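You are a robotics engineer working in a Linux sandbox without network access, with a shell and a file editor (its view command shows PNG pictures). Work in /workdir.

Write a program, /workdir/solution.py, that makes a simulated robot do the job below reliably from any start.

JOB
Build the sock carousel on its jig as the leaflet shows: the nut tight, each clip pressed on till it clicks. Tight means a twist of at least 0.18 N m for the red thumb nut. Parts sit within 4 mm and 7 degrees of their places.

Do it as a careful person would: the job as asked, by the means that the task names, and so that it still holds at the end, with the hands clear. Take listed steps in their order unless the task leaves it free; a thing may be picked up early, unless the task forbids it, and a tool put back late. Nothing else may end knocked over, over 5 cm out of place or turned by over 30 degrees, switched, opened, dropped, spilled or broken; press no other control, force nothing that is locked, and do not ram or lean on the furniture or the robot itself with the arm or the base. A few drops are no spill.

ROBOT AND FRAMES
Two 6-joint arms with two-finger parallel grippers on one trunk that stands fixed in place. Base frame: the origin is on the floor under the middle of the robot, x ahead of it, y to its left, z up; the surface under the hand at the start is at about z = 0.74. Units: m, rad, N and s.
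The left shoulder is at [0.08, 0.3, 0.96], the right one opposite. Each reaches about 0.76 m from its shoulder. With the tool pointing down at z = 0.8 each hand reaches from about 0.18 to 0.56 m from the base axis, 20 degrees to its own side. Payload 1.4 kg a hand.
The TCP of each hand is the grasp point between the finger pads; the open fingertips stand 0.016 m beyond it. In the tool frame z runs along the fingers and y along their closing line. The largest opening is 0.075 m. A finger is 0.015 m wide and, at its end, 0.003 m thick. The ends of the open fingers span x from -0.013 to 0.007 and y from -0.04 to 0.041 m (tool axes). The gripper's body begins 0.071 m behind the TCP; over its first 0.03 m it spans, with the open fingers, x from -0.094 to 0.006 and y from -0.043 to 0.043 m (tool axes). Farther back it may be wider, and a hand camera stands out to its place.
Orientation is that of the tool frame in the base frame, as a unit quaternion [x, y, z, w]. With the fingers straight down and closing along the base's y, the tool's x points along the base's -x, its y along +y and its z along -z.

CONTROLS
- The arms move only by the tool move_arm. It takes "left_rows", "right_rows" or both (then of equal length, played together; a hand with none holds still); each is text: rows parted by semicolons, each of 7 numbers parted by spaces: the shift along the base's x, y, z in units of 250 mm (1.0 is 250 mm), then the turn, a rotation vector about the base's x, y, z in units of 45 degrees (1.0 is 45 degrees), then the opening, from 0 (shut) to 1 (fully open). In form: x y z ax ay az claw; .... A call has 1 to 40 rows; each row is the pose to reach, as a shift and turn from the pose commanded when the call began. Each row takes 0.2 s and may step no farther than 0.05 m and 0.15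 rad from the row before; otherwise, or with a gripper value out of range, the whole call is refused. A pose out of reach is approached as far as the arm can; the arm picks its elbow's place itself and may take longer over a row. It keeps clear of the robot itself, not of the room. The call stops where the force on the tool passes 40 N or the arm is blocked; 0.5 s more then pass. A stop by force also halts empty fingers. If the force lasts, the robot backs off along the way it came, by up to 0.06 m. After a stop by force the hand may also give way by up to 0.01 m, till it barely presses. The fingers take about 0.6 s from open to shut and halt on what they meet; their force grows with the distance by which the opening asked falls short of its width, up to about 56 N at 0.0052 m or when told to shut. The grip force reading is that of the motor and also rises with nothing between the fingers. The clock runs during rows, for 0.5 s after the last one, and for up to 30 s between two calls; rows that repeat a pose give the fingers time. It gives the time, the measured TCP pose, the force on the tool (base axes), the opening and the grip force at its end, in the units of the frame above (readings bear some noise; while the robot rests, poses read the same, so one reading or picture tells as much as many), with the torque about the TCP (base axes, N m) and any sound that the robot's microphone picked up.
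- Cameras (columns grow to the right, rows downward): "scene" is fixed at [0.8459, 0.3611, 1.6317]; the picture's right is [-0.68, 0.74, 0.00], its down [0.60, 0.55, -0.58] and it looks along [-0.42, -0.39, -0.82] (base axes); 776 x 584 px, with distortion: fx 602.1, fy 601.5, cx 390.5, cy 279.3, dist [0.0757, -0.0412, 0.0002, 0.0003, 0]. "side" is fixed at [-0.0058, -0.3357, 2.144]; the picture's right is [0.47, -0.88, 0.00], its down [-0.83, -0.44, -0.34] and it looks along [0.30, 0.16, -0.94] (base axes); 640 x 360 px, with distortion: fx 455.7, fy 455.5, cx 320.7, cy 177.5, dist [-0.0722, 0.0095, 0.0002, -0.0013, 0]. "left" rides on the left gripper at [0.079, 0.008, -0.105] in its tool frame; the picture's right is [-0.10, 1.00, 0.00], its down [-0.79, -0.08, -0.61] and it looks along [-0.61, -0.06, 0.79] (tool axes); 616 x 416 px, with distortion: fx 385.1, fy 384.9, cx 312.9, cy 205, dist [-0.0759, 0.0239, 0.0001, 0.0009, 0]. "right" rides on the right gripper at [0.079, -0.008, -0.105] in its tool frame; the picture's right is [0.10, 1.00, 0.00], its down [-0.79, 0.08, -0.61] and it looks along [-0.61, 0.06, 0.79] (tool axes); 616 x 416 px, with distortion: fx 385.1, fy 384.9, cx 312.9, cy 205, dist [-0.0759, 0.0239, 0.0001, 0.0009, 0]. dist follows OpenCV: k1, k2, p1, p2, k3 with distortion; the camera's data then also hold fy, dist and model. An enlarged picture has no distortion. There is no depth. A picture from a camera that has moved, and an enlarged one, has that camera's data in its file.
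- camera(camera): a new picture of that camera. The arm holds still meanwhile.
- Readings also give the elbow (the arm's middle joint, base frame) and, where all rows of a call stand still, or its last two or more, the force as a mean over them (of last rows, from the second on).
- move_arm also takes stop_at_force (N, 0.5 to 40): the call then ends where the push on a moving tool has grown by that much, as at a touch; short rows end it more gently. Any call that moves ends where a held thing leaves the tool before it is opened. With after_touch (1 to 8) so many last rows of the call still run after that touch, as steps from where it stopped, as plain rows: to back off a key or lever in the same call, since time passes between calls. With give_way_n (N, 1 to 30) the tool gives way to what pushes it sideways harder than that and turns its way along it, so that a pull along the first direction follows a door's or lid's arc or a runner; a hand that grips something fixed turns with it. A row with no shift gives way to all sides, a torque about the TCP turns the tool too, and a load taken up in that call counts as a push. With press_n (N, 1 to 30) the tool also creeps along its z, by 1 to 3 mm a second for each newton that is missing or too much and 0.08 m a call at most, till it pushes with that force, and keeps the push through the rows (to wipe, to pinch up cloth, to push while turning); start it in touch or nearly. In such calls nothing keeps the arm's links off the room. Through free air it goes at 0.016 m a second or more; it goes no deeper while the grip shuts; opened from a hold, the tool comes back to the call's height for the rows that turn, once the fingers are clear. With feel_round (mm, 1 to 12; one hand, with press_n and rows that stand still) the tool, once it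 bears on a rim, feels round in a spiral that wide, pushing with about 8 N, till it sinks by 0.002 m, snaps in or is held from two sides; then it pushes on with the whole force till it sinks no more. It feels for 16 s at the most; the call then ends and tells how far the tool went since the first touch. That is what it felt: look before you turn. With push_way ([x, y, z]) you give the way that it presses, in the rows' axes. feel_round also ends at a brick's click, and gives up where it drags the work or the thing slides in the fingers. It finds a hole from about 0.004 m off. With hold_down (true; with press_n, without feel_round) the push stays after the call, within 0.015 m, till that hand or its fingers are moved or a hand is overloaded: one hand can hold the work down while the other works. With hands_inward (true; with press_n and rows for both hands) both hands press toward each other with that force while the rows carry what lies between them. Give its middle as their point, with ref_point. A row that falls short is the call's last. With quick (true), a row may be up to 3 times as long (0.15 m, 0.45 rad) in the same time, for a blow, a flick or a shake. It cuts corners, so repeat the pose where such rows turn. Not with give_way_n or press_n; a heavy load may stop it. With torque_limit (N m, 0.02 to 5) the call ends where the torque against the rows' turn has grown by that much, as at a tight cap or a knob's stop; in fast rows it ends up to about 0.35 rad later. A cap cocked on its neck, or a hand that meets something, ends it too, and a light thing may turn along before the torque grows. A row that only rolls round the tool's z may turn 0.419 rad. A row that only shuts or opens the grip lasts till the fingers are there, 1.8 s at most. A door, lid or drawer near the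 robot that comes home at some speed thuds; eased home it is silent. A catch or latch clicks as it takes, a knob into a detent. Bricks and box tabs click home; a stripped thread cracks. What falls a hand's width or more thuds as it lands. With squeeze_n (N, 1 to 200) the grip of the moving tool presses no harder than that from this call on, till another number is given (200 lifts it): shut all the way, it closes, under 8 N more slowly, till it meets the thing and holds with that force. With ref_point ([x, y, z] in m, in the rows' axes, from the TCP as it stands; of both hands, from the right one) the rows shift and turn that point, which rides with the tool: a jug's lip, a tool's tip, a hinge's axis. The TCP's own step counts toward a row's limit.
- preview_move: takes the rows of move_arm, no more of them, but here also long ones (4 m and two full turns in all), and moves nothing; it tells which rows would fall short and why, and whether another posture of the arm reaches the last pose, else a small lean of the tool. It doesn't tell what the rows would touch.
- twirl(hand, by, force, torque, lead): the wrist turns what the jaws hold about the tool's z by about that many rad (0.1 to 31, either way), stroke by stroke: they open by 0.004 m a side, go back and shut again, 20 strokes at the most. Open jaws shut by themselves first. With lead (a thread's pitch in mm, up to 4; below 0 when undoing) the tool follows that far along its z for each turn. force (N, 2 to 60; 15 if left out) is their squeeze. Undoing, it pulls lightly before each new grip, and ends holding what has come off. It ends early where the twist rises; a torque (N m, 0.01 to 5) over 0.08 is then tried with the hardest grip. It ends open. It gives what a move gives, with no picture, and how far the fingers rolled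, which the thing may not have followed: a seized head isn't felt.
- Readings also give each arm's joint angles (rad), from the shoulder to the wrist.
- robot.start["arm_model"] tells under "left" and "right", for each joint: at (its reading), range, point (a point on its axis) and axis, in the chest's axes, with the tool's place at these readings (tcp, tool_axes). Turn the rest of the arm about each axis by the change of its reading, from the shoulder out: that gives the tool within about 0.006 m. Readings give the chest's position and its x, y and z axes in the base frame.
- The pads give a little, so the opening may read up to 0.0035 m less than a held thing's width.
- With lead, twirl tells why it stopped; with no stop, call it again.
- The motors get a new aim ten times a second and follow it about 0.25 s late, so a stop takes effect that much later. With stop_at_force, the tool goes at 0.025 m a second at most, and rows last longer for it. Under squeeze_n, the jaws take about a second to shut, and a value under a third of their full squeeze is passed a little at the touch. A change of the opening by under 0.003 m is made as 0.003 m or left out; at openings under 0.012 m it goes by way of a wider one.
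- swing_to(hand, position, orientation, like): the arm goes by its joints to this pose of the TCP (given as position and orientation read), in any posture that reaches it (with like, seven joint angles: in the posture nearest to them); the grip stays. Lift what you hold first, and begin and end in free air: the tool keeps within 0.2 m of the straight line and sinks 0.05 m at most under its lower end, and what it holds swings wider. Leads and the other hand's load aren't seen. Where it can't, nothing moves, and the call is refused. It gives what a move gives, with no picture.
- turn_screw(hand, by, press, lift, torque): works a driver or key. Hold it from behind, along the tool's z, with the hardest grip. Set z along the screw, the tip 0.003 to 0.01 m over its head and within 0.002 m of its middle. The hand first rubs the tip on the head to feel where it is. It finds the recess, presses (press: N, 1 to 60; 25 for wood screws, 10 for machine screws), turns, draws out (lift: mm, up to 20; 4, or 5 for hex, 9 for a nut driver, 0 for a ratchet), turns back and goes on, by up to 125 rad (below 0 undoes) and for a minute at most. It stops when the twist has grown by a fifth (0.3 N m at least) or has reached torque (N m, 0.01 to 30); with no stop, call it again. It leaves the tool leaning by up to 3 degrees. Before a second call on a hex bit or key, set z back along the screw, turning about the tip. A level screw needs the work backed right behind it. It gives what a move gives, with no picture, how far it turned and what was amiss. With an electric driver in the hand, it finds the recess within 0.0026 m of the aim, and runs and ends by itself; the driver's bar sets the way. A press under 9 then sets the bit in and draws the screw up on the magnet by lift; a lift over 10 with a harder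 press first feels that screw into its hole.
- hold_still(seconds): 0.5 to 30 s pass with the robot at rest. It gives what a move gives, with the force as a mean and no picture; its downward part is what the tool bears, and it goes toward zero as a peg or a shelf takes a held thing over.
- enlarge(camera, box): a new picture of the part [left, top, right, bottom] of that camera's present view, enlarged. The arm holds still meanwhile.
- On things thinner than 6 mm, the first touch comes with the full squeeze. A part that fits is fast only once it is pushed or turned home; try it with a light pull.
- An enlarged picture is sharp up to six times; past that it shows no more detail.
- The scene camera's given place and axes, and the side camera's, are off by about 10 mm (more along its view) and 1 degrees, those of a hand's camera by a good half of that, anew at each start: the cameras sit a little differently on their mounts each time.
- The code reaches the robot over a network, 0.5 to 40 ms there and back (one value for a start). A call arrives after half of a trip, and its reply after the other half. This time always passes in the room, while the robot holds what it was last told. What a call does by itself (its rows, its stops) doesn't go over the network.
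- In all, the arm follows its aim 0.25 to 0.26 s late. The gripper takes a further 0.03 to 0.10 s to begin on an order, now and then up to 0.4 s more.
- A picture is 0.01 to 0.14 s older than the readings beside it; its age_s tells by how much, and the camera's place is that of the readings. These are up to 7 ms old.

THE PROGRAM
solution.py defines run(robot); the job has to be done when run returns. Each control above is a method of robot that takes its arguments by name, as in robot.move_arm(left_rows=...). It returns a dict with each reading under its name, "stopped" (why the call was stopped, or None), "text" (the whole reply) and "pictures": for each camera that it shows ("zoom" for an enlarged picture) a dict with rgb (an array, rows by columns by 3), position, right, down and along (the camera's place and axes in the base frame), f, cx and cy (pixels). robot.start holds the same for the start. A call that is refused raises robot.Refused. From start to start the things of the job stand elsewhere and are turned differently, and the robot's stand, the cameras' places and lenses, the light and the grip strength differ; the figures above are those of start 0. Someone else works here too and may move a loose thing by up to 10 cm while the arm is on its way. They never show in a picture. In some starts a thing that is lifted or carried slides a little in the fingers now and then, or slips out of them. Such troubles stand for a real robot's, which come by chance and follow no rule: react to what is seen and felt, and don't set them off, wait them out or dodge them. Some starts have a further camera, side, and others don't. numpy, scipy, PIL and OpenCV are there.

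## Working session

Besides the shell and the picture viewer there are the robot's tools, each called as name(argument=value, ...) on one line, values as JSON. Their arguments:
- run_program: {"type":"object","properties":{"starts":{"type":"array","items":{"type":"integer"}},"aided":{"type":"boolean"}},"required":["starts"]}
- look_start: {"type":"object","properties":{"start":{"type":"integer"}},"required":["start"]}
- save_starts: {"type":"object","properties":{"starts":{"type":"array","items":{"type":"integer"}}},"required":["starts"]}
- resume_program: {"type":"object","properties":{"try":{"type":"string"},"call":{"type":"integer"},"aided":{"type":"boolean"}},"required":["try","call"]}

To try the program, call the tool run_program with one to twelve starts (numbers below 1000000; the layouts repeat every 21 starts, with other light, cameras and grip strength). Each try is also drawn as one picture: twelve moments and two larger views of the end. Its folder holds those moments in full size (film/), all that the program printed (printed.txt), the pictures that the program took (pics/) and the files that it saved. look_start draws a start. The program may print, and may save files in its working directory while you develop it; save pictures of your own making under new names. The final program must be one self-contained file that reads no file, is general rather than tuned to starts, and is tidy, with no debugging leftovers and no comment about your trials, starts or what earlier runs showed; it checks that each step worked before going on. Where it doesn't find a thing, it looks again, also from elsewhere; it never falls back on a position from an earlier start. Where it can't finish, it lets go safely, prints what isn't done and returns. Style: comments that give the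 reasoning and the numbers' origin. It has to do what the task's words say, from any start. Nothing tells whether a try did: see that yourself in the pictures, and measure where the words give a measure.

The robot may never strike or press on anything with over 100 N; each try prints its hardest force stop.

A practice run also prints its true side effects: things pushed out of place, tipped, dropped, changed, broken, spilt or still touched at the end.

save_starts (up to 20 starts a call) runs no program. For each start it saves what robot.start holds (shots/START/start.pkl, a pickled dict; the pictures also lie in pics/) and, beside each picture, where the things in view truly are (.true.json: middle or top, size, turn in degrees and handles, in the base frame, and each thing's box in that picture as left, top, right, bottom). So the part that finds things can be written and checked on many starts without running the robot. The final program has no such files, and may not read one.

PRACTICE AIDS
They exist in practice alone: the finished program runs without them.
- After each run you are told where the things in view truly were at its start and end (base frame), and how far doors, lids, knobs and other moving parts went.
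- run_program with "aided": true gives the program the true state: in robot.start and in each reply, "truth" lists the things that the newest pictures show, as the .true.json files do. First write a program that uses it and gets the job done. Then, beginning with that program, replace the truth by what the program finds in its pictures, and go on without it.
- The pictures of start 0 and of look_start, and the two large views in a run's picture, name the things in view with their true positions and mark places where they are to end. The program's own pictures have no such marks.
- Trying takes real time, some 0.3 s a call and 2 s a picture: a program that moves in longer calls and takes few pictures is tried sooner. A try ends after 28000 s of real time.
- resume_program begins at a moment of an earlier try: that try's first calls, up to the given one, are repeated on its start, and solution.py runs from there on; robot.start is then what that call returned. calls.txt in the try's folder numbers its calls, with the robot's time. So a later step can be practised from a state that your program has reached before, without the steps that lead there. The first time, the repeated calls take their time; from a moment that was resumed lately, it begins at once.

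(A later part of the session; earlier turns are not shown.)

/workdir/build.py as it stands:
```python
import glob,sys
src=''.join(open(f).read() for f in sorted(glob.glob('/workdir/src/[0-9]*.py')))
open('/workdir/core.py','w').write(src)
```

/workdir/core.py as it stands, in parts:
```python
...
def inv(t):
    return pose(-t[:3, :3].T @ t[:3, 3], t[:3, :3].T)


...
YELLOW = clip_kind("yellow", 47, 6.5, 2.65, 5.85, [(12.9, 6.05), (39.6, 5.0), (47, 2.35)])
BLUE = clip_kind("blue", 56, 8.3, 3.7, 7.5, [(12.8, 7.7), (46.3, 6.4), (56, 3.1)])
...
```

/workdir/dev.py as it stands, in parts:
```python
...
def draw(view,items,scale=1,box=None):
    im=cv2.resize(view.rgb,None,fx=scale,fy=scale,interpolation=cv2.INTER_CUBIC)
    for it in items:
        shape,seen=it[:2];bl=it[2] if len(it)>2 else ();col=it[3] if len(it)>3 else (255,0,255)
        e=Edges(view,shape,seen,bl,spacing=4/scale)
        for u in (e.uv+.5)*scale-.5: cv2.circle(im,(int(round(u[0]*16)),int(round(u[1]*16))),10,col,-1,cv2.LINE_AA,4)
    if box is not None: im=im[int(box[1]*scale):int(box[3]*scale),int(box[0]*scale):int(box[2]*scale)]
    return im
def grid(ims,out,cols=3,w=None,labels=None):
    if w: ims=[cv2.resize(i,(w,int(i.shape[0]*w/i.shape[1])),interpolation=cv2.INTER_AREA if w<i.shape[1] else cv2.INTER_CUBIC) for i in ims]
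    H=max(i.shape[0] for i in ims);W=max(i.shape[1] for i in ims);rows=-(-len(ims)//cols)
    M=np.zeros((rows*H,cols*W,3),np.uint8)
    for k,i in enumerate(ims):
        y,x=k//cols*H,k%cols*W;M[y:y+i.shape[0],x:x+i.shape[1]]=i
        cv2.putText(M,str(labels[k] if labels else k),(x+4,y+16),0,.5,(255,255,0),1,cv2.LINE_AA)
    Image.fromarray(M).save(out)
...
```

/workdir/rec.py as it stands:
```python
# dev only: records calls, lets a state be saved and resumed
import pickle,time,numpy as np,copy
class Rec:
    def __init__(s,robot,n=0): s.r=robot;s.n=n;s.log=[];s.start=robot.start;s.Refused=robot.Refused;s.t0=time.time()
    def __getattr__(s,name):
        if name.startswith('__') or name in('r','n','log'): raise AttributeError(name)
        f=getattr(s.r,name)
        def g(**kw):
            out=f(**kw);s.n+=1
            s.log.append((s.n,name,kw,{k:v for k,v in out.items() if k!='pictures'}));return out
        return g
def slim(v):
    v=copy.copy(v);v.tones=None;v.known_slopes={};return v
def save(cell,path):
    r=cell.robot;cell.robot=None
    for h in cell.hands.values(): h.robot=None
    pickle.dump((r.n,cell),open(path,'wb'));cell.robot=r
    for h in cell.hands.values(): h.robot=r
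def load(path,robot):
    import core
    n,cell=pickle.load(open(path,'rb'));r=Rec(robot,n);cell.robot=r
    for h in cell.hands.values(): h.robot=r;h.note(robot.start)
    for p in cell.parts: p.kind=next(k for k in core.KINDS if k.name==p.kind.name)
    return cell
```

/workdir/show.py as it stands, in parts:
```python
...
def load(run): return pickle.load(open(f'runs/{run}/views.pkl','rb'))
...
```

```bash
cd /workdir; cat src/85_handle.py src/90_build.py; cat runs/006_start2/solution.py; cat runs/017_start2/solution.py; cat solution.py
```

```text
# ---------------------------------------------------------------- taking and putting

class Handler(Planner):

    def go(self, hand, tool, margin=12 * MM):
        q = self.calibration.joints(hand.name, tool)
        if np.isnan(q).any():
            raise Trouble("a pose is out of reach")
        self.travel(hand, q, margin)

    def pin_down(self, hand, part):
        """Finds a part's place exactly, and which way round it lies, in an enlarged picture."""
        kind = part.kind
        view = hand.zoom(apply(part.place, kind.shape.corners), 8 * MM)
        scale = view.f / norm(part.middle - view.pose[:3, 3])
        schedule = [max(3, int(mm * MM * scale)) for mm in (3, 2, 1, 0.6)]
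        turns = [np.eye(4)]
        if kind is ARM:
            turns.append(turn(Z, np.pi))
        if kind in CLIPS:
            turns.append(turn(Z, np.pi / 2))
            if not kind.stands(part.place):
                turns += [turn(X if abs(part.place[2, 0]) > 0.7 else Y, np.pi) @ t for t in turns]
        fits = []
        for t in turns:
            guess = part.place @ pose(kind.middle) @ t @ pose(-kind.middle)
            fits.append(self.fit_part([view], kind, guess, self.resting_spread(kind, guess, 3), schedule, [part]))
        part.place, score = max(fits, key=lambda fit: fit[1])
        self.trace("pin", view, [(kind.shape, part.place)], np.round([f[1] for f in fits], 2))
        return score

    def take(self, plan):
        """Looks at the part from close by, and takes it as planned. Tells whether it lay as
        expected; if not, the list of parts has been brought up to date."""
        hand, part, grasp = plan.hand, plan.part, plan.grasp
        hand.opening = plan.opening
        self.go(hand, backed(plan.place @ grasp.tool, HOVER))
        self.observe(hand.look(), [part.kind])
        if part not in self.parts:
            return False
        self.pin_down(hand, part)
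        if part.kind.round:
            part.place = pose(part.place[:3, 3], plan.place[:3, :3])
        tool = part.place @ grasp.tool
        change = gap(plan.place @ grasp.tool, tool)
        if norm(change[:3]) > 15 * MM or norm(change[3:]) > 10 * DEG:
            return False
        hand.settle(backed(tool, 14 * MM), 3 * MM, tries=1)
        miss = hand.settle(tool, 1.5 * MM, 8 * MM, tries=2)
        hand.open(0)
        self.trace("take", None, miss / MM, hand.width, hand.reply[hand.name + "_gripper_force"], hand.reply[hand.name + "_wrist_force"])
        if not grasp.width - 5 * MM < hand.width < grasp.width + 2.5 * MM:
            hand.open(plan.opening)
            hand.slide(hand.step_to(backed(tool, HOVER)))
            raise Trouble("the fingers didn't close on the " + part.kind.name)
        # The closing fingers square the part between them; only its place along them is open.
        off = inv(hand.tool) @ tool
        hand.held, hand.grip = part, shift(x=off[0, 3], z=off[2, 3]) @ turn(Y, rotvec(off)[1]) @ inv(grasp.tool)
        hand.slide(np.r_[plan.out, 0, 0, 0], 0.015)
        return True

    def fit_held(self, hand, view):
        """Finds how the part sits in the fingers: it may have slid along them or turned between them."""
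        kind, own = hand.held.kind, inv(self.calibration.mount(hand.name))
        schedule = [max(3, int(mm * MM * view.f / 0.14)) for mm in (2, 1, 0.6)]
        blockers = [(hand_shape(view.opening), own, 0.8 * MM)]
        across = unit(np.cross(Y, apply(hand.grip, kind.middle) - inv(own)[:3, 3]))
        slides = np.array([np.r_[across * d, Y * a] for d in np.arange(-10, 10.1, 0.5) * MM for a in np.array([-3, 0, 3]) * DEG])

        ray = unit(apply(own @ hand.grip, kind.middle))

        def moved(grip, x):
            return pose(PAD) @ twist(x[:6]) @ pose(-PAD) @ grip

        def fit(grip):
            # Bevels make a part look some hundredths smaller or larger. A seventh unknown, along
            # the line of sight, takes that up, so that it isn't taken for a slide.
            x, _, (score,) = fit_edges([(view, kind.shape, lambda x: pose(ray * x[6]) @ own @ moved(grip, x), blockers)],
                                       [1.5 * MM, 0.7 * MM, 1.5 * MM, 1.5 * DEG, 3 * DEG, 1.5 * DEG, 4 * MM], schedule, 4.0)
            return score, moved(grip, x)

        score, grip = fit(hand.grip)
        for angle in (0, 9, -9, 18, -18, 27, -27):
            if angle and score > 0.5:
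                break
            turned = moved(hand.grip, np.r_[0, 0, 0, Y * angle * DEG])
            other = fit(moved(turned, search_edges(view, kind.shape, lambda x: own @ moved(turned, x), blockers, slides, MM)[0]))
            if other[0] > score + 0.06:
                score, grip = other
        self.trace("held", view, [(kind.shape, view.pose @ own @ grip)], round(score, 2), gap(hand.grip, grip) / ([MM] * 3 + [DEG] * 3))
        hand.grip = grip
        return score

    def local_error(self, view, point, landmarks):
        """The shift, across the line of sight to a point, by which the fixed things round it appear
        off their known places from this posture, and whether they were seen."""
        eye, across = inv(view.pose), aimed(point - view.pose[:3, 3], X + Y + Z)[:, :2]
        blockers = [self.blockers(view, [p for p in self.parts if p.place is place]) for _, place in landmarks]

        def targets(start):
            return [(view, shape, lambda x, place=place: eye @ pose(across @ (start + x)) @ place, blocked)
                    for (shape, place), blocked in zip(landmarks, blockers)]

        steps = np.arange(-4, 4.1, 0.5) * MM
        counts = np.array([len(Edges(view, shape, place(np.zeros(2)), blocked)) for _, shape, place, blocked in targets(0)])
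        start, _ = search_edges(*targets(0)[int(np.argmax(counts > 0.3 * counts.max()))], grid_of(steps, steps), 0.5 * MM)
        x, covariance, scores = fit_edges(targets(start), [1.5 * MM] * 2, (6, 4), 4.0)
        seen = counts @ scores > 0.25 * counts.sum() and np.trace(covariance) < (0.2 * MM) ** 2
        self.trace("target", view, [(shape, pose(across @ (start + x)) @ place) for shape, place in landmarks], np.round(scores, 2), counts, across @ (start + x) / MM, seen)
        return across @ (start + x) * seen, seen

    def aim(self, plan, entry, landmarks):
        """Brings the held part's hole a little over its pin, whose top is entry above the part's goal.
        Returns the goal as seen from there, and the covariance of what the picture leaves open."""
        hand = plan.hand
        hand.settle(shift(z=entry + 16 * MM) @ plan.goal @ inv(hand.grip), 3 * MM, 0.01, 1)
        hand.slide(hand.step_to(shift(z=entry + 7 * MM) @ plan.goal @ inv(hand.grip)), 5 * MM)
        top = plan.goal[:3, 3] + entry * Z
        view = hand.zoom(np.array([top, apply(hand.tool, PAD)]), 25 * MM)
        self.fit_held(hand, view)
        error, seen = self.local_error(view, top, landmarks)
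        ray = unit(top - view.pose[:3, 3])
        return pose(error) @ plan.goal, ((0.7 if seen else 1.5) * MM) ** 2 * np.eye(3) + (1.6 * MM) ** 2 * np.outer(ray, ray)

    def tap_on(self, hand, goal, doubt, entry, misses, count=12):
        """Taps the part on the pin till it sinks. Each move ends about 1 mm off at random, and a part
        that is pressed on the pin's top sticks there; so it is lifted between taps, and each tap
        goes where the hole is likeliest after the misses so far. Tells whether it sank."""
        spots = grid_of(*[np.arange(-5, 5.1, 0.25) * MM] * 2)
        top = shift(z=entry) @ goal
        here, idle = gap(top, hand.tool @ hand.grip), hand.force[2]
        # bound is where the command so far would bring the part in free air.
        bound, depth, rise, levels = here[:3].copy(), 5.5 * MM, 0.0, []
        for _ in range(count):
            # The height at which it touches settles what the picture left open along its line of sight.
            gain = doubt[:2, 2] / (doubt[2, 2] + (0.6 * MM) ** 2) * bool(levels)
            level = np.median(levels) if levels else 0.0
            off = spots - gain * level
            far = np.einsum("ij,jk,ik->i", off, np.linalg.inv(doubt[:2, :2] - np.outer(gain, doubt[:2, 2])), off)
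            belief = (1 + far / 4) ** -3
            for miss in misses:
                belief *= 1 - 0.8 * np.exp(-((spots - miss + goal[:2, 3]) ** 2).sum(axis=1) / (2 * (0.6 * MM) ** 2))
            spot = spots[cv2.GaussianBlur(belief.reshape(41, 41), (0, 0), 3).argmax()]
            step = np.r_[np.r_[spot, level - depth] - bound, 0, 0, 0]
            lifted = np.r_[0, 0, rise, 0, 0, 0]
            hand.play([lifted, lifted + step * [1, 1, 0, 0, 0, 0], step, step][0 if rise else 1:])
            bound += step[:3]
            landed, push = gap(top, hand.tool @ hand.grip), hand.force[2] - idle
            self.trace("tap", None, spot / MM, landed[:2] / MM, landed[2] / MM, push)
            height = landed[2]
            if height < level - 0.8 * MM or push < 1.5:
                # Follow it down for as long as it goes.
                while height > -entry + 1.5 * MM:
                    more = np.clip((height + entry) / 2 + 2 * MM, 4 * MM, 6 * MM)
                    hand.slide(np.r_[0, 0, -more, 0, 0, 0], rest=1)
                    bound[2] -= more
                    before, height = height, gap(top, hand.tool @ hand.grip)[2]
                    self.trace("more", None, gap(top, hand.tool @ hand.grip)[:2] / MM, height / MM, hand.force[2] - idle)
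                    if before - height < 0.4 * more:
                        break
                if height < -entry + 4.5 * MM:
                    return True
            levels.append(height)
            misses.append(goal[:2, 3] + landed[:2])
            bound[:2] += 0.4 * (landed[:2] - bound[:2])
            # The arm gives about 1 mm for each newton, and a tap is to push with about 4 N.
            depth = np.clip(depth + 0.3 * (4 - push) * MM, 4 * MM, 8 * MM)
            rise = max(level, 0) + 5 * MM - bound[2]
        hand.slide(np.r_[0, 0, rise + 10 * MM, 0, 0, 0])
        return False

    def seat(self, plan, entry, landmarks):
        hand, misses = plan.hand, []
        self.go(hand, shift(z=entry + 16 * MM) @ plan.goal @ inv(hand.grip))
        for attempt in range(3):
            goal, doubt = self.aim(plan, entry, landmarks)
            if self.tap_on(hand, goal, doubt, entry, misses):
                return goal
        raise Trouble("the " + plan.part.kind.name + " doesn't go on")

    def set_down(self, plan):
        """Puts the held part down on a level top, with a light touch."""
        hand = plan.hand
        self.go(hand, shift(z=20 * MM) @ plan.goal @ inv(hand.grip))
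        self.fit_held(hand, hand.zoom(apply(hand.tool @ hand.grip, plan.part.kind.shape.corners), 8 * MM))
        hand.settle(shift(z=5 * MM) @ plan.goal @ inv(hand.grip), 2 * MM, 0.01, 2)
        hand.slide(np.r_[0, 0, -gap(plan.goal, hand.tool @ hand.grip)[2] - 4 * MM, 0, 0, 0], 4 * MM, rest=1)
        self.trace("set", None, gap(plan.goal, hand.tool @ hand.grip) / ([MM] * 3 + [DEG] * 3), hand.reply[hand.name + "_wrist_force"])
        self.let_go(plan)
        plan.part.place = plan.goal

    def let_go(self, plan):
        hand, part = plan.hand, plan.part
        part.place, part.sharp = hand.tool @ hand.grip, np.inf
        hand.open(plan.release)
        hand.held = None
        hand.slide(hand.step_to(backed(hand.tool, HOVER)), 0.015)


# ---------------------------------------------------------------- building the carousel

class Builder(Handler):

    def loose(self, kind):
        return [part for part in self.parts if part.kind is kind and self.is_loose(part)]

    def fitted(self, kind):
        return [part for part in self.parts if part.kind is kind and part.fitted]

    def vacant(self, kind, places):
        return [place for place in places if all(norm(part.place[:3, 3] - place[:3, 3]) > 8 * MM for part in self.fitted(kind))]

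    def plan_for(self, parts, goals):
        """The cheapest plan for any of the parts; by way of the table if none goes straight."""
        plans = [self.plan(part, part.place, goals) for part in parts]
        if not any(plans):
            plans = [self.plan_via(part, part.place, self.table_stops(part), goals) for part in parts]
        if not any(plans):
            raise Trouble(f"no {parts[0].kind.name} can be reached")
        return min(filter(None, plans), key=lambda plan: plan.cost)

    def fetch(self, choose):
        """Takes a part in hand by the plan that choose() makes, laying it down on the way where
        the plan says so. Returns the plan that ends at its goal."""
        for _ in range(8):
            plan = choose()
            self.trace("plan", None, plan.part.kind.name, plan.final, plan.cost, plan.hand.name, round(plan.grasp.lean / DEG), plan.grasp.tool[:3, 3] / MM, plan.grasp.tool[:3, 0], plan.opening, plan.goal[:3, 3] / MM)
            if self.take(plan):
                if plan.final:
                    return plan
                self.set_down(plan)
        raise Trouble("a part couldn't be fetched")

    def choose_arm(self):
        """The wrist can't turn every arm to every slot, so all are matched before one is taken."""
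        arms = self.loose(ARM)
        slots = self.vacant(ARM, [self.jig @ turn(Z, k * SLOT_TURN) @ shift(PIN_RADIUS * MM) for k in range(5)])
        plans = [[self.plan(arm, arm.place, [slot]) for slot in slots] for arm in arms]
        costs = np.array([[plan.cost if plan else 9.0 for plan in row] for row in plans])
        i, j = min(zip(*linear_sum_assignment(costs)), key=lambda pair: costs[pair])
        return plans[i][j] or self.plan_for(arms, slots)

    def finish(self, plan):
        self.let_go(plan)
        plan.part.fitted, plan.part.place = True, plan.goal
        self.trace("after", plan.hand.look(), [(plan.part.kind.shape, plan.goal)])

    def landmarks(self):
        return [(HUB, self.jig), (RIM, self.jig)] + [(part.kind.shape, part.place) for part in self.parts if part.fitted]

    def fit_arm(self):
        plan = self.fetch(self.choose_arm)
        self.seat(plan, PIN_TOP * MM, self.landmarks())
        self.finish(plan)

    def on_stud(self, height):
        return [self.jig @ turn(Z, a * DEG) @ shift(z=height * MM) for a in range(0, 360, 15)]

    def fit_disc(self):
        plan = self.fetch(lambda: self.plan_for(self.loose(DISC), self.on_stud(HEAD_TOP)))
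        self.seat(plan, (STUD_TOP - HEAD_TOP) * MM, self.landmarks())
        self.finish(plan)

    def rim_stops(self):
        """Places on the jig's rim, between the arms, where a clip can be stood up."""
        return np.array([self.jig @ turn(Z, (k + 0.5) * SLOT_TURN + aside * DEG) @ shift(r * MM) @ turn(Z, yaw * DEG)
                         for k in range(5) for r, aside in ((112, -10), (112, 10), (88, 0)) for yaw in range(0, 360, 15)])

    def pegs(self, kind):
        """The places of the clips of one kind, on the arms as these sit."""
        along = INNER_PEG if kind is YELLOW else OUTER_PEG
        return [arm.place @ shift(along * MM, 0, ARM_TOP * MM) for arm in self.fitted(ARM)]
import sys,os,time,pickle
os.environ['OMP_NUM_THREADS']='1'
sys.path.insert(0,'/workdir')
from dev import *
import rec
cv2.setNumThreads(1)
VS=[]
def dv(self,view,seen,own):
    VS.append(('cal',rec.slim(view),self.last_scores))
Cell.debug_view=dv
def run(robot):
    t=time.time();r=rec.Rec(robot);c=Cell(r)
    try:
        c.locate_jig()
        for h in sorted(c.hands.values(),key=lambda h:norm(arm_base(h.name)-c.jig[:3,3])):
            c.calibrate(h);c.travel(h,c.PARKED)
        print('cal',r.n,round(time.time()-t),round(time.process_time()),len(VS),c.jig[:2,3],np.round(np.min([v[2] for v in VS],0),2))
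        for v in c.fixed_views(): c.sight_jig(v);VS.append(('fix',rec.slim(v),c.last_scores))
        spots=c.work_area();a=apply(inv(c.leaflet),spots);spots=spots[(np.linalg.norm((spots-c.jig[:3,3])[:,:2],axis=1)<.6)&(a[:,0]>-.55)&(a[:,0]<.1)]
        todo=np.ones(len(spots),bool)
        for h in c.hands.values():
            vs=c.overlooks(h,spots[spots[:,1]*SIDE[h.name]>-.1]);h.opening=0
            mine=spots[:,1]*SIDE[h.name]>-.1
            for k in range(7):
                v=max(vs,key=lambda v:(v.shown&todo[mine]).sum()*(1-.1*np.abs(v.q-h.q).max()))
                if (v.shown&todo[mine]).sum()<6: break
                c.travel(h,v.q,.03);w=h.look();todo[np.flatnonzero(mine)[v.shown]]=False;VS.append(('sur',rec.slim(w),0))
            c.travel(h,c.PARKED)
        print('survey',r.n,round(time.time()-t),len(VS),todo.mean().round(2))
        rec.save(c,'state.pkl')
    finally:
        pickle.dump((VS,r.log),open('log.pkl','wb'))
import sys,os,time,pickle
os.environ['OMP_NUM_THREADS']='1'
sys.path.insert(0,'/workdir')
from dev import *
import rec
cv2.setNumThreads(1)
def run(robot):
    c=rec.load('/workdir/nut.pkl',robot);c.__class__=Builder;r=c.robot;tr=Tracer();Handler.trace=lambda s,*a:tr(s,*a)
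    pl=c.cur;h=pl.hand;goal=pl.goal
    def st(tag): c.trace(tag,None,gap(goal,h.tool@h.grip)/([MM]*3+[DEG]*3),h.force,np.array(h.reply['left_torque']),round(h.width/MM,1),round(h.q[5]/DEG),h.reply['stopped'],h.reply.get('sound'))
    def at(a,z): return shift(z=z)@goal@turn(Z,a)@inv(h.grip)
    def arc(a,b,z0,z1,step=.13): 
        n=int(abs(b-a)/step)+2;return [at(x,z) for x,z in zip(np.linspace(a,b,n),np.linspace(z0,z1,n))]
    try:
      A,B=115*DEG,-55*DEG
      h.trace_path(arc(0,A,.0075,.0075));st('back')
      h.slide(h.step_to(at(A,-.006)),.005,rest=1);st('tap')
      z=gap(goal,h.tool@h.grip)[2]
      for k in range(18):
        z1=z-1.25*MM*(A-B)/2/np.pi
        h.trace_path(arc(A,B,z,z1),torque_limit=.2);st('fwd');z=z1
        stop=h.reply['stopped']
        if stop or k%3==0: c.trace('pic',h.zoom(np.array([goal[:3,3]]),25*MM),[])
        if stop: c.trace('text',None,h.reply['text'][h.reply['text'].index('chest axes'):]);break
        h.open(.04);st('open')
        h.trace_path(arc(B,A,z,z));h.settle(at(A,z),1*MM,.01,1);st('back')
        h.open(0);st('shut')
      c.A=A;c.z=z;rec.save(c,'nut2.pkl')
    finally:
        tr.close();pickle.dump(r.log,open('log.pkl','wb'))
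import sys,os,time,pickle
os.environ['OMP_NUM_THREADS']='1'
sys.path.insert(0,'/workdir')
from dev import *
import rec
cv2.setNumThreads(1)
def run(robot):
    c=rec.load('/workdir/blue.pkl',robot);c.__class__=Builder;r=c.robot;tr=Tracer();Handler.trace=lambda s,*a:tr(s,*a)
    pl=c.cur;h=pl.hand
    def st(tag): c.trace(tag,None,gap(goal,h.tool@h.grip)/([MM]*3+[DEG]*3),h.force,np.array(h.reply[h.name+'_torque']),round(h.width/MM,1),h.reply['text'][h.reply['text'].index('chest axes'):][70:])
    try:
        goal=pose(np.array([-.41,2.38,.36])*MM)@pl.goal;entry=8.8*MM;top=shift(z=entry)@goal
        bound=gap(top,h.tool@h.grip)[:3];rise=0;sank=False
        for k,spot in enumerate([(0,0),(0,0),(0,0),(1,0),(0,1),(-1,0),(0,-1),(1,1),(-1,1),(-1,-1),(1,-1),(2,0),(0,2),(-2,0),(0,-2)]):
            step=np.r_[np.r_[np.array(spot)*MM,-4*MM]-bound,0,0,0];up=np.r_[0,0,rise,0,0,0]
            h.play([up,up+step*[1,1,0,0,0,0],step,step][0 if rise else 1:]);bound+=step[:3];st('tap');here=gap(top,h.tool@h.grip)
            bound[:2]+=.4*(here[:2]-bound[:2]);rise=11*MM
            if k<4: c.trace('pic',h.zoom(np.array([goal[:3,3]]),22*MM),[])
            if here[2]<.5*MM: sank=True;break
        for j in range(24):
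            if j%6==0: c.trace('pic',h.zoom(np.array([goal[:3,3]]),22*MM),[])
            h.slide(np.r_[0,0,-3*MM,0,0,0],rest=1);st('push')
            if 'click' in h.reply['text'] or h.force[2]>28: break
        c.trace('pic',h.zoom(np.array([goal[:3,3]]),22*MM),[])
    finally:
        tr.close();pickle.dump(r.log,open('log.pkl','wb'))
```

View /workdir/v/a.png

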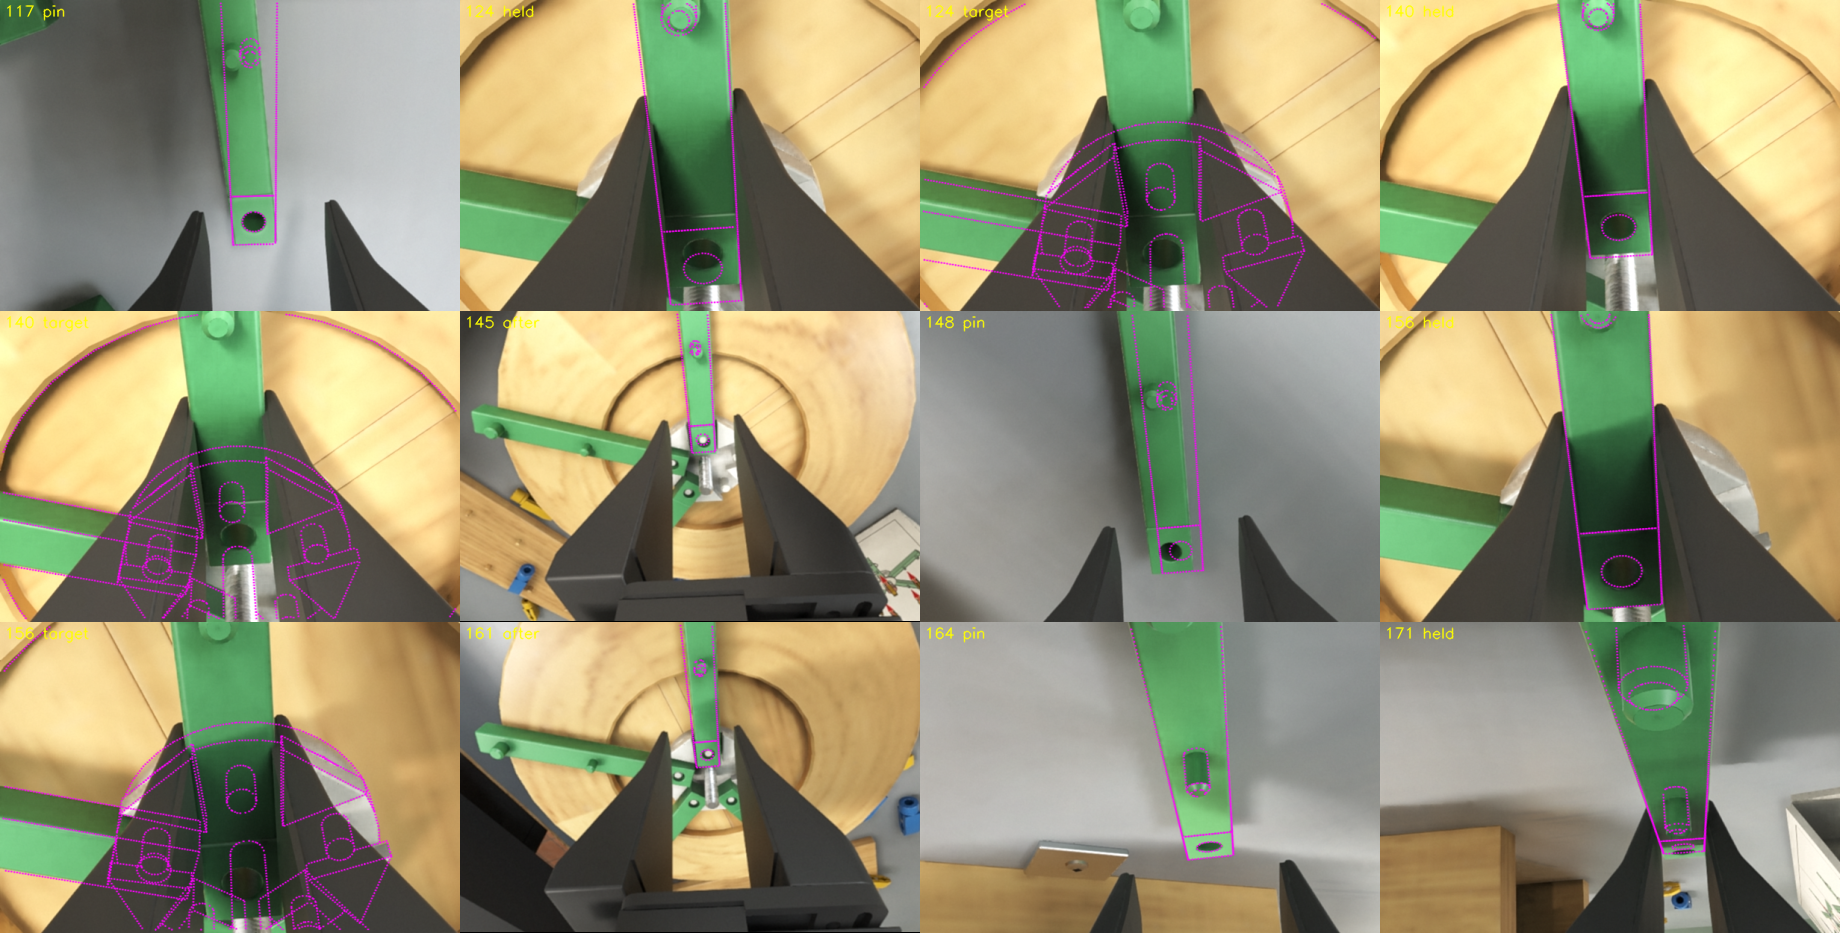

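```bash
cd /workdir; cat det.py show.py; cat runs/019_start2/solution.py; cat runs/020_start2/trace.txt; ls runs/019_start2 runs/020_start2
```

```text
from dev import *
import time,sys
T=pickle.load(open('alltruth.pkl','rb'))
def compare(c,s):
    out=[];used=[]
    for t in T[s]:
        k={'car':ARM,'cla':DISC,'red':NUT,'yel':YELLOW,'blu':BLUE}[t['name'][:3]];P=[p for p in c.parts if p.kind is k]
        p=min(P,key=lambda p:norm(p.middle-t['centre']),default=None)
        if p is None or norm(p.middle-t['centre'])>.02: out.append(f"MISSING {t['name'][:3]} {t['centre']}");continue
        used.append(p);d=(p.middle-t['centre'])*1e3;o=f"{t['name'][0]}({d[0]:.0f},{d[1]:.0f},{d[2]:.0f})"
        if not k.round: o+=f"{wrap(c.lengthwise(p)-t['yaw']*DEG)/DEG:.0f}"
        if k in CLIPS: o+=f"/{np.degrees(np.arccos(p.place[2,2])):.0f}{'s' if abs(p.place[2,1])>.7 else ''}:{t['tilt']}"
        out.append(o)
    print(s,*out,'EXTRA',[(p.kind.name,p.middle.round(2)) for p in c.parts if p not in used])
if __name__=='__main__':
  ims=[]
  for s in(1,2,3,13,18):
    VS,log=pickle.load(open(f'runs/006_start{s}/log.pkl','rb'));c=pickle.load(open(f'runs/006_start{s}/state.pkl','rb'))[1];c.__class__=Finder
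    for t,v,_ in VS: full(v).pose=c.calibration.camera(v)
    c.board,sb=find_board([v for t,v,_ in VS if t!='cal'],c.jig[:3,3]);c.table=pose((*c.jig[:2,3],TABLE),c.board[:3,:3])
    def dbg(view,kind,fits,shown,colour,twin):
        if kind is DISC or not(twin or shown<.55) and (colour<.55 or fits[0][1]<.25):
            u=view.project(apply(fits[0][0],kind.middle));u=np.clip(u,50,view.size-51);im=draw(view,[(kind.shape,inv(view.pose)@fits[0][0])],2,[*(u-50),*(u+50)])
            ims.append((im,f'{s} {fits[0][1]:.2f} c{colour:.2f} s{shown:.1f}'))
    c.debug_fit=dbg;t0=time.time()
    for t,v,_ in VS:
        if t!='fix': c.observe(v)
    print(time.time()-t0,len(VS));compare(c,s)
  grid([i[0] for i in ims[:50]],'v/a.png',10,None,[i[1] for i in ims])
from dev import *
import sys
def load(run): return pickle.load(open(f'runs/{run}/views.pkl','rb'))
if __name__=='__main__':
    V=load(sys.argv[1]);want=sys.argv[2].split(',');ims=[];lab=[]
    for n,tag,v,P,G in V:
        if str(n) in want and not any(l.startswith(f'{n} ') for l in lab): ims.append(v.rgb);lab.append(f'{n} {tag}')
    grid(ims,'v/a.png',min(3,len(ims)),int(sys.argv[3]) if len(sys.argv)>3 else 616,lab)
import sys,os,time,pickle
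os.environ['OMP_NUM_THREADS']='1'
sys.path.insert(0,'/workdir')
from dev import *
import rec
cv2.setNumThreads(1)
def run(robot):
    c=rec.load('/workdir/nut2.pkl',robot);c.__class__=Builder;r=c.robot;r.n=331;tr=Tracer();Handler.trace=lambda s,*a:tr(s,*a)
    pl=c.cur;h=pl.hand
    def st(tag): c.trace(tag,None,gap(goal,h.tool@h.grip)/([MM]*3+[DEG]*3),h.force,np.array(h.reply[h.name+'_torque']),round(h.width/MM,1),h.reply['text'][h.reply['text'].index('chest axes'):][63:])
    try:
      pl.goal=c.jig@shift(z=.024);c.finish(pl);c.travel(h,c.PARKED);rec.save(c,'tight.pkl')
      for kind,k in((BLUE,3),(YELLOW,3)):
        part=c.loose(kind)[k];goals=[p@turn(Z,a) for p in c.pegs(kind) for a in(0,np.pi)]
        pl=c.fetch(lambda:c.plan(part,part.place,goals) if kind.stands(part.place) else c.plan_via(part,part.place,c.rim_stops(),goals));h=pl.hand
        entry=(PEG_TOP-ARM_TOP)*MM
        c.go(h,shift(z=entry+.016)@pl.goal@inv(h.grip));goal,doubt=c.aim(pl,entry,c.landmarks());c.cur=pl;c.g=(goal,doubt);rec.save(c,kind.colour+'.pkl')
        st('aimed');d=gap(h.tool@h.grip,shift(z=entry)@goal);h.slide(np.r_[d[:3]-5.5*MM*Z,0,0,0],rest=1);st('tap')
        for j in range(12):
            if j%4==0: c.trace('pic',h.zoom(np.array([goal[:3,3],apply(h.tool,PAD)]),20*MM),[])
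            h.slide(np.r_[0,0,-3*MM,0,0,0],rest=1);st('push')
            if 'click' in h.reply['text'] or h.force[2]>28: break
        c.trace('pic',h.zoom(np.array([goal[:3,3],apply(h.tool,PAD)]),20*MM),[])
        h.slide(np.r_[0,0,(h.force[2]-2)*MM,0,0,0],.01);st('ease');c.finish(pl)
    finally:
        tr.close();pickle.dump(r.log,open('log.pkl','wb'))
364 tap [ 1.8  -2.61 11.35  0.94 -0.38  0.64] [1.  0.8 4.4] [0.01 0.03 0.04] 13.7 
365 pic
366 tap [ 2.68 -2.1  11.59  0.72 -0.56  0.75] [ 0.1 -0.8  2.2] [ 0.    0.03 -0.02] 13.7 
367 pic
368 tap [ 1.17 -0.87 11.68  0.67 -0.46  0.94] [0.7 0.2 4.2] [0.   0.03 0.02] 13.7 
369 pic
370 tap [ 1.07 -0.92 11.64  0.67 -0.46  0.96] [0.6 0.5 3.6] [-0.02  0.08  0.01] 13.7 
371 pic
372 tap [ 1.05  0.28 11.67  0.66 -0.48  1.02] [-0.2 -0.5  2. ] [-0.03  0.02 -0.02] 13.7 
373 tap [ 0.42  0.32 11.86  0.63 -0.38  1.03] [0.9 0.3 3.7] [-0.02  0.05 -0.01] 13.7 
374 tap [-1.6  -0.76  7.71  0.55 -0.22  1.02] [1.3 0.6 0.8] [0.03 0.03 0.  ] 13.7 
375 pic
376 push [-1.17 -0.57  5.54  0.6  -0.34  1.04] [0.4 0.1 0.4] [ 0.    0.04 -0.01] 13.7 
377 push [-1.14 -0.54  5.14  0.61 -0.34  1.06] [ 0.3 -0.2  3.4] [0.   0.05 0.  ] 13.7 
378 push [-1.03 -0.48  4.94  0.6  -0.34  1.05] [0.4 0.  5.3] [-0.01  0.04  0.01] 13.7 
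379 push [-1.01 -0.46  4.36  0.73 -0.52  1.06] [1.2 0.3 6.9] [-0.03  0.06 -0.01] 13.7 
380 push [-0.73 -0.28  4.18  0.74 -0.54  1.06] [ 1.2 -0.1  8.4] [-0.05  0.09  0.02] 13.7 
381 push [-0.75 -0.34  3.75  0.91 -0.81  1.01] [ 0.1 -0.1  8.6] [-0.03  0.08  0.03] 13.7 
382 pic
383 push [-0.88  0.04  3.49  0.91 -0.81  1.07] [-0.9 -0.7 10.5] [-0.03  0.07  0.03] 13.7 
384 push [-0.54  0.1   3.45  0.93 -0.92  1.08] [ 0.2  0.7 10.6] [-0.03  0.1  -0.02] 13.7 
385 push [-0.43  0.38  3.36  1.19 -1.23  1.14] [ 1.3 -0.5 11.6] [-0.02  0.08  0.  ] 13.7 
386 push [-0.2   0.54  3.35  1.2  -1.24  1.14] [ 0.  -0.7 12.9] [-0.05  0.12 -0.02] 13.7 
387 push [-0.06  0.67  3.22  1.2  -1.25  1.1 ] [-1.3 -0.3 13.6] [-0.03  0.11 -0.03] 13.7 
388 push [-0.33  0.39  1.98  1.2  -1.25  1.12] [-0.1 -0.4 15.1] [-0.12  0.12  0.01] 13.7 
heard: snap
389 pic
390 push [-0.11  0.43  1.72  1.23 -1.35  1.12] [-0.4 -0.9 17.1] [-0.14  0.18  0.03] 13.7 
391 push [ 0.01  0.54  1.68  1.24 -1.35  1.14] [-2.1 -1.  17.2] [-0.16  0.2   0.07] 13.7 
392 push [ 0.3   0.58  1.43  1.27 -1.45  1.15] [-0.6  0.  19. ] [-0.14  0.22  0.06] 13.7 
393 push [ 0.69  0.85  1.57  1.28 -1.47  1.15] [-1.  -1.5 20.7] [-0.16  0.24  0.06] 13.7 
394 push [ 0.68  0.8   1.17  1.43 -1.75  1.2 ] [-1.3 -1.2 21.9] [-0.23  0.31  0.08] 13.7 
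395 push [ 0.83  0.92  1.07  1.44 -1.87  1.31] [-1.7 -1.1 22.7] [-0.25  0.37  0.06] 13.7 
396 pic
397 push [ 1.01  1.18  0.88  1.55 -1.98  1.4 ] [-1.6 -1.7 23.3] [-0.2   0.36  0.05] 13.7 
398 push [ 0.86  1.05  0.88  1.55 -1.98  1.38] [-2.  -1.6 25.4] [-0.24  0.43  0.09] 13.7 
399 push [ 1.04  1.19  0.75  1.55 -1.99  1.45] [-2.6 -2.2 26.5] [-0.27  0.41  0.1 ] 13.7 
400 push [ 1.25  1.25  0.4   1.73 -2.29  1.49] [-3.9 -2.4 27.5] [-0.34  0.48  0.07] 13.7 
401 push [ 1.85  1.56  0.4   1.74 -2.33  1.53] [-4.3 -2.5 26.6] [-0.31  0.48  0.09] 13.7 
402 push [ 1.09  1.53 -1.75  1.61 -2.24  1.68] [-2.7 -2.7 30.1] [-0.3   0.51  0.16] 13.7 
403 pic
runs/019_start2:
blue.pkl
calls.txt
film
film.png
log.pkl
pics
printed.txt
sheet0.png
sheet1.png
solution.py
tight.pkl
trace.txt
views.pkl

runs/020_start2:
calls.txt
film
film.png
log.pkl
pics
printed.txt
sheet0.png
solution.py
trace.txt
views.pkl
```

```bash
cd /workdir; tail -5 runs/015_start2/trace.txt; head -22 runs/017_start2/trace.txt; echo ...; tail -14 runs/017_start2/trace.txt; cat runs/018_start2/trace.txt; sed -n 8,40p runs/018_start2/solution.py; head -40 runs/019_start2/trace.txt | cut -c1-200
```

```text
228 plan thumb nut True 0.0 left 0 [ 0.13 -0.48 22.  ] [-0.26  0.97  0.  ] 0.044 [364.56  50.31 853.  ]
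231 pin [0.59]
235 take [ 1.14  0.6   0.29  1.58 -6.24  3.24] 0.0266 58.8 [-1.9, -0.7, 2.3]
240 held 0.64 [-1.5   0.38 -0.51  0.63  0.38  0.01]
240 target [0.33 0.68 0.06 0.   0.03 0.32 0.2  0.15] [ 62  52  28   0  27  87  86 218] [ 0.92 -0.51  0.36] False
241 back [ -0.33  -2.8    6.31   0.18  -0.03 114.65] [ 0.7 -1.3 -0.1] [ 0.05  0.   -0.05] 26.6 76 None None
242 tap [ -0.92   0.67  -1.07   0.02   0.15 115.04] [ 1.4 -2.1  2.6] [ 0.03 -0.06  0.03] 26.6 76 None None
243 fwd [  1.19   0.64  -2.08  -0.07   0.24 -54.14] [-0.1 -3.5  2.2] [-0.03 -0.09  0.07] 26.6 -81 None None
244 pic
245 open [  0.17   1.15  -3.48  -0.01   0.34 -54.17] [ 0.7 -0.6  0.4] [-0.01 -0.01  0.05] 39.5 -81 None None
247 back [  0.78   0.4   -2.12  -0.45   0.14 115.39] [ 3.5 -2.1 -0.2] [ 0.11 -0.02 -0.06] 39.5 77 None None
248 shut [  0.67   0.68  -1.61  -0.25   0.04 115.4 ] [ 2.  -0.3  0.4] [-0.01  0.03 -0.01] 24.9 77 None None
249 fwd [  1.03  -0.36  -2.16  -0.19   0.48 -54.03] [ 1.5 -2.   0.3] [-0.03 -0.02  0.08] 24.9 -81 None None
250 open [  0.78  -0.36  -2.29  -0.22   0.62 -54.2 ] [ 1.8 -1.1 -0.6] [-0.01 -0.01  0.01] 40.0 -81 None None
252 back [ -0.41   0.65  -2.29  -0.26   0.11 115.4 ] [ 1.1 -1.1  0.6] [ 0.   -0.02  0.01] 40.0 77 None None
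253 shut [ -0.42   0.67  -1.78  -0.19   0.18 115.35] [ 0.3 -0.3  0.7] [0.01 0.02 0.03] 26.3 77 None None
254 fwd [  2.04   0.33  -1.97  -0.1    0.4  -54.39] [-1.   0.8  0.2] [-0.08 -0.02  0.05] 26.3 -81 None None
255 open [  0.87   0.74  -2.94  -0.3    0.53 -54.72] [ 0.6 -1.5 -0.4] [-0.04  0.02  0.01] 40.3 -82 None None
257 back [ -0.98  -0.18  -3.21  -0.     0.06 114.9 ] [-4.7  2.7  0.4] [-0.01 -0.05 -0.05] 40.3 76 None None
258 shut [  0.51   0.51  -2.56  -0.27   0.1  115.11] [ 0.7 -0.8 -0.4] [ 0.02  0.03 -0.06] 26.6 76 None None
259 fwd [  1.45   0.44  -2.82  -0.25   0.8  -53.76] [ 1.  -1.5  0.9] [ 0.02 -0.04  0.06] 26.6 -81 None None
260 pic
261 open [  1.46   0.55  -2.87  -0.08   0.78 -53.71] [ 0.4 -0.1  0.1] [-0.04  0.01  0.04] 39.8 -80 None None
263 back [ -0.12   0.68  -3.92  -0.01  -0.05 115.41] [ 3.9 -2.1  0.1] [0.04 0.04 0.01] 39.8 77 None None
264 shut [ -0.02   0.64  -3.82  -0.01  -0.06 115.52] [ 2.  -1.2  0. ] [ 0.1   0.02 -0.01] 26.3 77 None None
265 fwd [  0.81  -0.05  -3.96   0.02   0.75 -54.12] [-0.3  0.8  0.3] [-0.05 -0.05  0.08] 26.3 -81 None None
266 open [  0.8   -0.78  -3.95  -0.22   0.63 -54.35] [ 0.8 -0.9  0.8] [-0.04  0.    0.07] 40.3 -81 None None
...
294 back [ -0.1    0.82  -6.32  -0.33  -0.19 115.56] [-0.4  1.  -0.4] [ 0.02  0.01 -0.04] 40.3 77 None None
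295 shut [  0.14   0.29  -5.84  -0.33  -0.19 115.45] [-0.6 -0.1 -0.5] [-0.01  0.02  0.  ] 26.0 77 None None
296 fwd [  1.02  -0.39  -6.17   0.08   0.44 -53.62] [ 2.4 -3.4  0.7] [-0.06 -0.02  0.05] 26.0 -80 None None
297 open [  0.98  -0.28  -6.47   0.07   0.44 -53.83] [ 1.7 -0.7  0.2] [ 0.   -0.02  0.  ] 40.0 -80 None None
299 back [ -0.45   0.95  -8.4    0.32   0.27 115.29] [0.3 0.  0.6] [ 0.01  0.   -0.01] 40.0 76 None None
300 shut [ -0.19   0.82  -8.36   0.02   0.24 115.43] [ 0.2 -1.1  0.4] [-0.03 -0.01  0.02] 26.6 77 None None
301 fwd [  0.92   0.2   -8.65   0.     0.34 -53.93] [-1.7  2.5  0.4] [-0.09 -0.08  0.03] 26.6 -81 None None
302 open [  1.04   0.02  -8.56  -0.07   0.25 -54.12] [ 1.  -0.3  0.4] [-0.02 -0.04  0.01] 39.8 -81 None None
304 back [ -0.5   -0.04  -8.66  -0.03   0.14 114.99] [-2.7  0.9 -0.5] [ 0.04 -0.03 -0.03] 39.8 76 None None
305 shut [ -0.38  -0.12  -8.54  -0.04   0.14 114.99] [ 0.2  0.1 -0.4] [-0.02  0.03 -0.01] 26.6 76 None None
306 fwd [  0.72   1.68  -8.33  -0.05   0.86 -21.34] [-0.9  0.8 -0.6] [0.04 0.   0.  ] 26.3 -49 stopped in row 20 (left hand): the torque grew by the amount asked; the commanded pose is now the measured one None
307 pic
307 text chest axes: [[1.0, 0.0, 0.0], [0.0, 1.0, 0.0], [0.0, 0.0, 1.0]]
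stopped in row 20 (left hand): the torque grew by the amount asked; the commanded pose is now the measured one
308 down [  0.85   1.52  -8.52  -0.05   0.74 -21.43] [0.8 0.3 0.2] [ 0.08 -0.12  0.02] 26.3 -49.5 ]
309 turn3 [  1.34   1.56  -8.79  -0.17   0.72 -23.37] [ 0.4 -2.   0.3] [ 0.09 -0.11  0.12] 26.3 -51.4 ]
310 turn6 [  1.31   1.48  -8.84  -0.25   0.62 -25.49] [-0.7 -2.9  0.1] [ 0.1  -0.03  0.26] 26.3 -53.4 ]
311 pic
312 turn9 [  0.92   1.35  -9.04  -0.27   0.46 -28.83] [-0.2  0.8 -0.1] [ 0.04 -0.02  0.23] 26.3 -56.5 ]
313 turn12 [  1.04   0.76  -8.98  -0.46   0.56 -31.85] [-0.3 -1.7  0.9] [ 0.08 -0.05  0.21] 26.3 -59.4 ]
314 pic
315 turn15 [  1.08   0.97  -9.03  -0.46   0.79 -35.12] [-0.2  0.1  0.4] [ 0.04 -0.1   0.15] 25.8 -62.6 ]
316 turn18 [  1.     1.12  -9.41  -0.31   0.61 -39.17] [ 1.7 -0.1  0.2] [ 0.   -0.04  0.02] 25.2 -66.4 ]
317 pic
318 turn21 [  1.29   1.5   -9.44  -0.32   0.59 -41.25] [ 0.1 -1.2  1.6] [ 0.01 -0.04  0.12] 25.2 -68.5 ]
319 turn24 [  1.43   1.83  -9.36  -0.4    0.47 -43.66] [ 0.6 -1.   1.4] [0.05 0.   0.27] 24.9 -70.9 ]
320 pic
321 turn27 [  1.4    1.59  -9.3   -0.47   0.34 -46.59] [ 0.6 -1.3  2. ] [0.03 0.12 0.27] 24.9 -73.7 ]
322 turn30 [  1.57   1.66  -9.33  -0.54   0.21 -49.27] [ 0.9 -0.6  3.1] [0.08 0.14 0.27] 24.9 -76.4 ]
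323 pic
324 turn33 [  1.61   1.66  -9.64  -0.58   0.34 -52.37] [ 1.3 -2.4  1.4] [0.13 0.01 0.31] 24.9 -79.5 ]
325 turn36 [  1.64   1.58  -9.78  -0.68   0.21 -55.21] [ 0.  -0.3  0.6] [0.05 0.01 0.32] 24.9 -82.3 ]
326 pic
327 turn39 [  1.68   1.42  -9.63  -0.76  -0.08 -58.09] [ 0.7 -1.7  2.3] [0.09 0.13 0.41] 24.9 -85.2 ]
328 turn42 [  1.65   1.17  -9.75  -0.75   0.15 -60.65] [ 0.2 -2.8  1.2] [0.07 0.03 0.4 ] 24.9 -87.8 ]
329 pic
330 turn45 [  1.33   0.96  -9.68  -0.85   0.02 -63.8 ] [ 0.  -0.3  1.6] [0.08 0.07 0.42] 24.9 -90.9 ]
331 turn48 [  1.51   0.51  -9.52  -0.82   0.08 -66.5 ] [ 2.1 -0.4  1.1] [0.08 0.09 0.49] 24.9 -93.6 ]
332 pic
    c=rec.load('/workdir/nut2.pkl',robot);c.__class__=Builder;r=c.robot;tr=Tracer();Handler.trace=lambda s,*a:tr(s,*a)
    pl=c.cur;h=pl.hand;goal=pl.goal
    def st(tag): c.trace(tag,None,gap(goal,h.tool@h.grip)/([MM]*3+[DEG]*3),h.force,np.array(h.reply['left_torque']),round(h.width/MM,1),round(h.q[5]/DEG,1),h.reply['text'][h.reply['text'].index('chest axes'):][62:])
    try:
      h.slide(np.r_[0,0,-3*MM,0,0,0]);st('down')
      for k in range(16):
        h.slide(np.r_[0,0,0,0,0,-3*DEG],rest=2);st(f'turn{3*k+3}')
        if k%2: c.trace('pic',h.zoom(np.array([goal[:3,3]-8*MM*Z]),45*MM),[])
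    finally:
        tr.close();pickle.dump(r.log,open('log.pkl','wb'))
334 after
336 plan blue clip False 0.0263 right 12 [-10.98   0.01  42.31] [-0.16  0.   -0.99] 0.0311 [442.19 -30.42 820.  ]
339 pin [0.63 0.37 0.39 0.26]
343 take [-0.12 -1.42 -0.35 -1.27  0.01  5.84] 0.014 59.3 [-0.6, -1.2, 0.9]
347 held 0.57 [ 0.64 -0.66  2.06  0.45 -1.86 -0.44]
350 set [ 0.78  0.43  0.83  0.3  -0.87  0.25] [-0.4, 0.1, 1.6]
352 plan blue clip True 0.0132 right -12 [ 0.    1.59 37.89] [-0.    0.98 -0.21] 0.0311 [402.51 -67.32 831.2 ]
355 pin [0.37 0.35]
359 take [ 0.63  1.29  1.94  2.68 -4.2  -2.5 ] 0.014 58.9 [-0.8, -0.8, 0.0]
363 held 0.42 [ 0.49 -0.15  0.24 -0.53  0.09 -0.9 ]
363 target [0.   0.25 0.   0.   0.27 0.   0.01 0.   0.  ] [  0  56   0   0 271   0  42   0   0] [-0.41  2.38  0.36] False
363 aimed [-0.21 -0.81 18.61  0.55  0.15  0.7 ] [0.1 0.8 0.1] [-0.05  0.01 -0.01] 13.7 
364 tap [ 0.61 -0.38 11.38  0.84 -0.27  0.7 ] [0.8 0.3 5. ] [-0.01  0.01 -0.01] 13.7 , 1.0]]
365 pic
366 push [ 0.71 -0.27 11.13  0.85 -0.28  0.68] [0.7 0.9 6.5] [-0.04  0.1  -0.02] 13.7 , 1.0]]
367 push [ 0.98 -0.2  11.07  0.88 -0.37  0.67] [1.2 1.  7.4] [-0.07  0.09 -0.02] 13.7 , 1.0]]
368 push [ 1.09  0.01 10.94  0.99 -0.47  0.69] [1.8 1.  8.6] [-0.02  0.09  0.  ] 13.7 , 1.0]]
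369 push [ 1.24 -0.05 10.76  1.21 -0.88  0.7 ] [1.3 0.2 9.9] [-0.06  0.11  0.04] 13.7 , 1.0]]
370 pic
371 push [ 1.55  0.16 10.68  1.22 -0.89  0.71] [-0.2  0.1  9.4] [-0.05  0.12  0.  ] 13.7 , 1.0]]
372 push [ 1.78  0.35 10.27  1.31 -1.    0.84] [-0.4  0.2 11.5] [-0.08  0.1   0.  ] 13.7 , 1.0]]
373 push [ 1.97  0.4  10.08  1.49 -1.31  0.9 ] [-0.8 -0.1 12.8] [-0.05  0.12  0.  ] 13.7 , 1.0]]
374 push [ 2.21  0.69  9.99  1.59 -1.41  0.92] [-0.4  0.5 13.9] [-0.04  0.2   0.  ] 13.7 , 1.0]]
375 pic
376 push [ 2.35  0.78  9.94  1.6  -1.42  0.92] [-1.2 -0.3 15.3] [-0.03  0.2   0.01] 13.7 , 1.0]]
377 push [ 2.56  0.96  9.8   1.74 -1.62  0.95] [-2.   0.7 16.9] [-0.04  0.18 -0.02] 13.7 , 1.0]]
378 push [ 2.93  0.98  9.62  1.96 -2.04  0.93] [-1.5 -0.6 17.2] [-0.05  0.18  0.03] 13.7 , 1.0]]
379 push [ 3.07  1.34  9.56  2.03 -2.05  0.99] [-1.8 -1.3 17.5] [-0.06  0.21 -0.02] 13.7 , 1.0]]
380 pic
381 ease [ 3.14  1.28 10.43  2.07 -2.15  0.97] [-2.8 -1.6 10. ] [-0.07  0.05  0.05] 13.7 , 1.0]]
384 after
384 plan yellow clip False 1.264 right 24 [ 0.    9.33 15.39] [-0.    0.32 -0.95] 0.0275 [337.19 -33.33 820.  ]
387 pin [0.43 0.38 0.25 0.31]
391 take [ 0.98 -0.12 -3.8   0.98  2.95  0.59] 0.0115 59.2 [-1.3, 0.1, 1.4]
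395 held 0.51 [ 1.08 -0.23  1.71 -0.44  0.11  0.23]
398 set [ 0.03 -0.24  0.05 -0.23  0.23  0.03] [-0.1, 0.5, -0.6]
400 plan yellow clip True 0.0 left 0 [-0.5 -0.  33.5] [ 1. -0.  0.] 0.0275 [306.08  92.99 831.2 ]
403 plan yellow clip True 0.0 left 0 [-0.5 -0.  33.5] [ 1. -0.  0.] 0.0275 [306.08  92.99 831.2 ]
405 plan yellow clip True 0.0 left 0 [-0.5 -0.  33.5] [ 1. -0.  0.] 0.0275 [306.08  92.99 831.2 ]
407 plan yellow clip True 0.0 left 0 [-0.5 -0.  33.5] [ 1. -0.  0.] 0.0275 [306.08  92.99 831.2 ]
```

```bash
cd /workdir; cat > t.py <<'E'
from dev import *
import show
V=show.load('019_start2');ims=[];lab=[]
for n,tag,v,P,G in V:
    if tag in('pin','held'):
        k=BLUE if n<380 else YELLOW
        ims.append(v.rgb);ims.append(draw(v,[(k.shape,inv(v.pose)@P[0])]));lab+=[f'{n} {tag}']*2
grid(ims,'v/a.png',4,480,lab)
E
python build.py; python t.py
```

```text
(no output)
```

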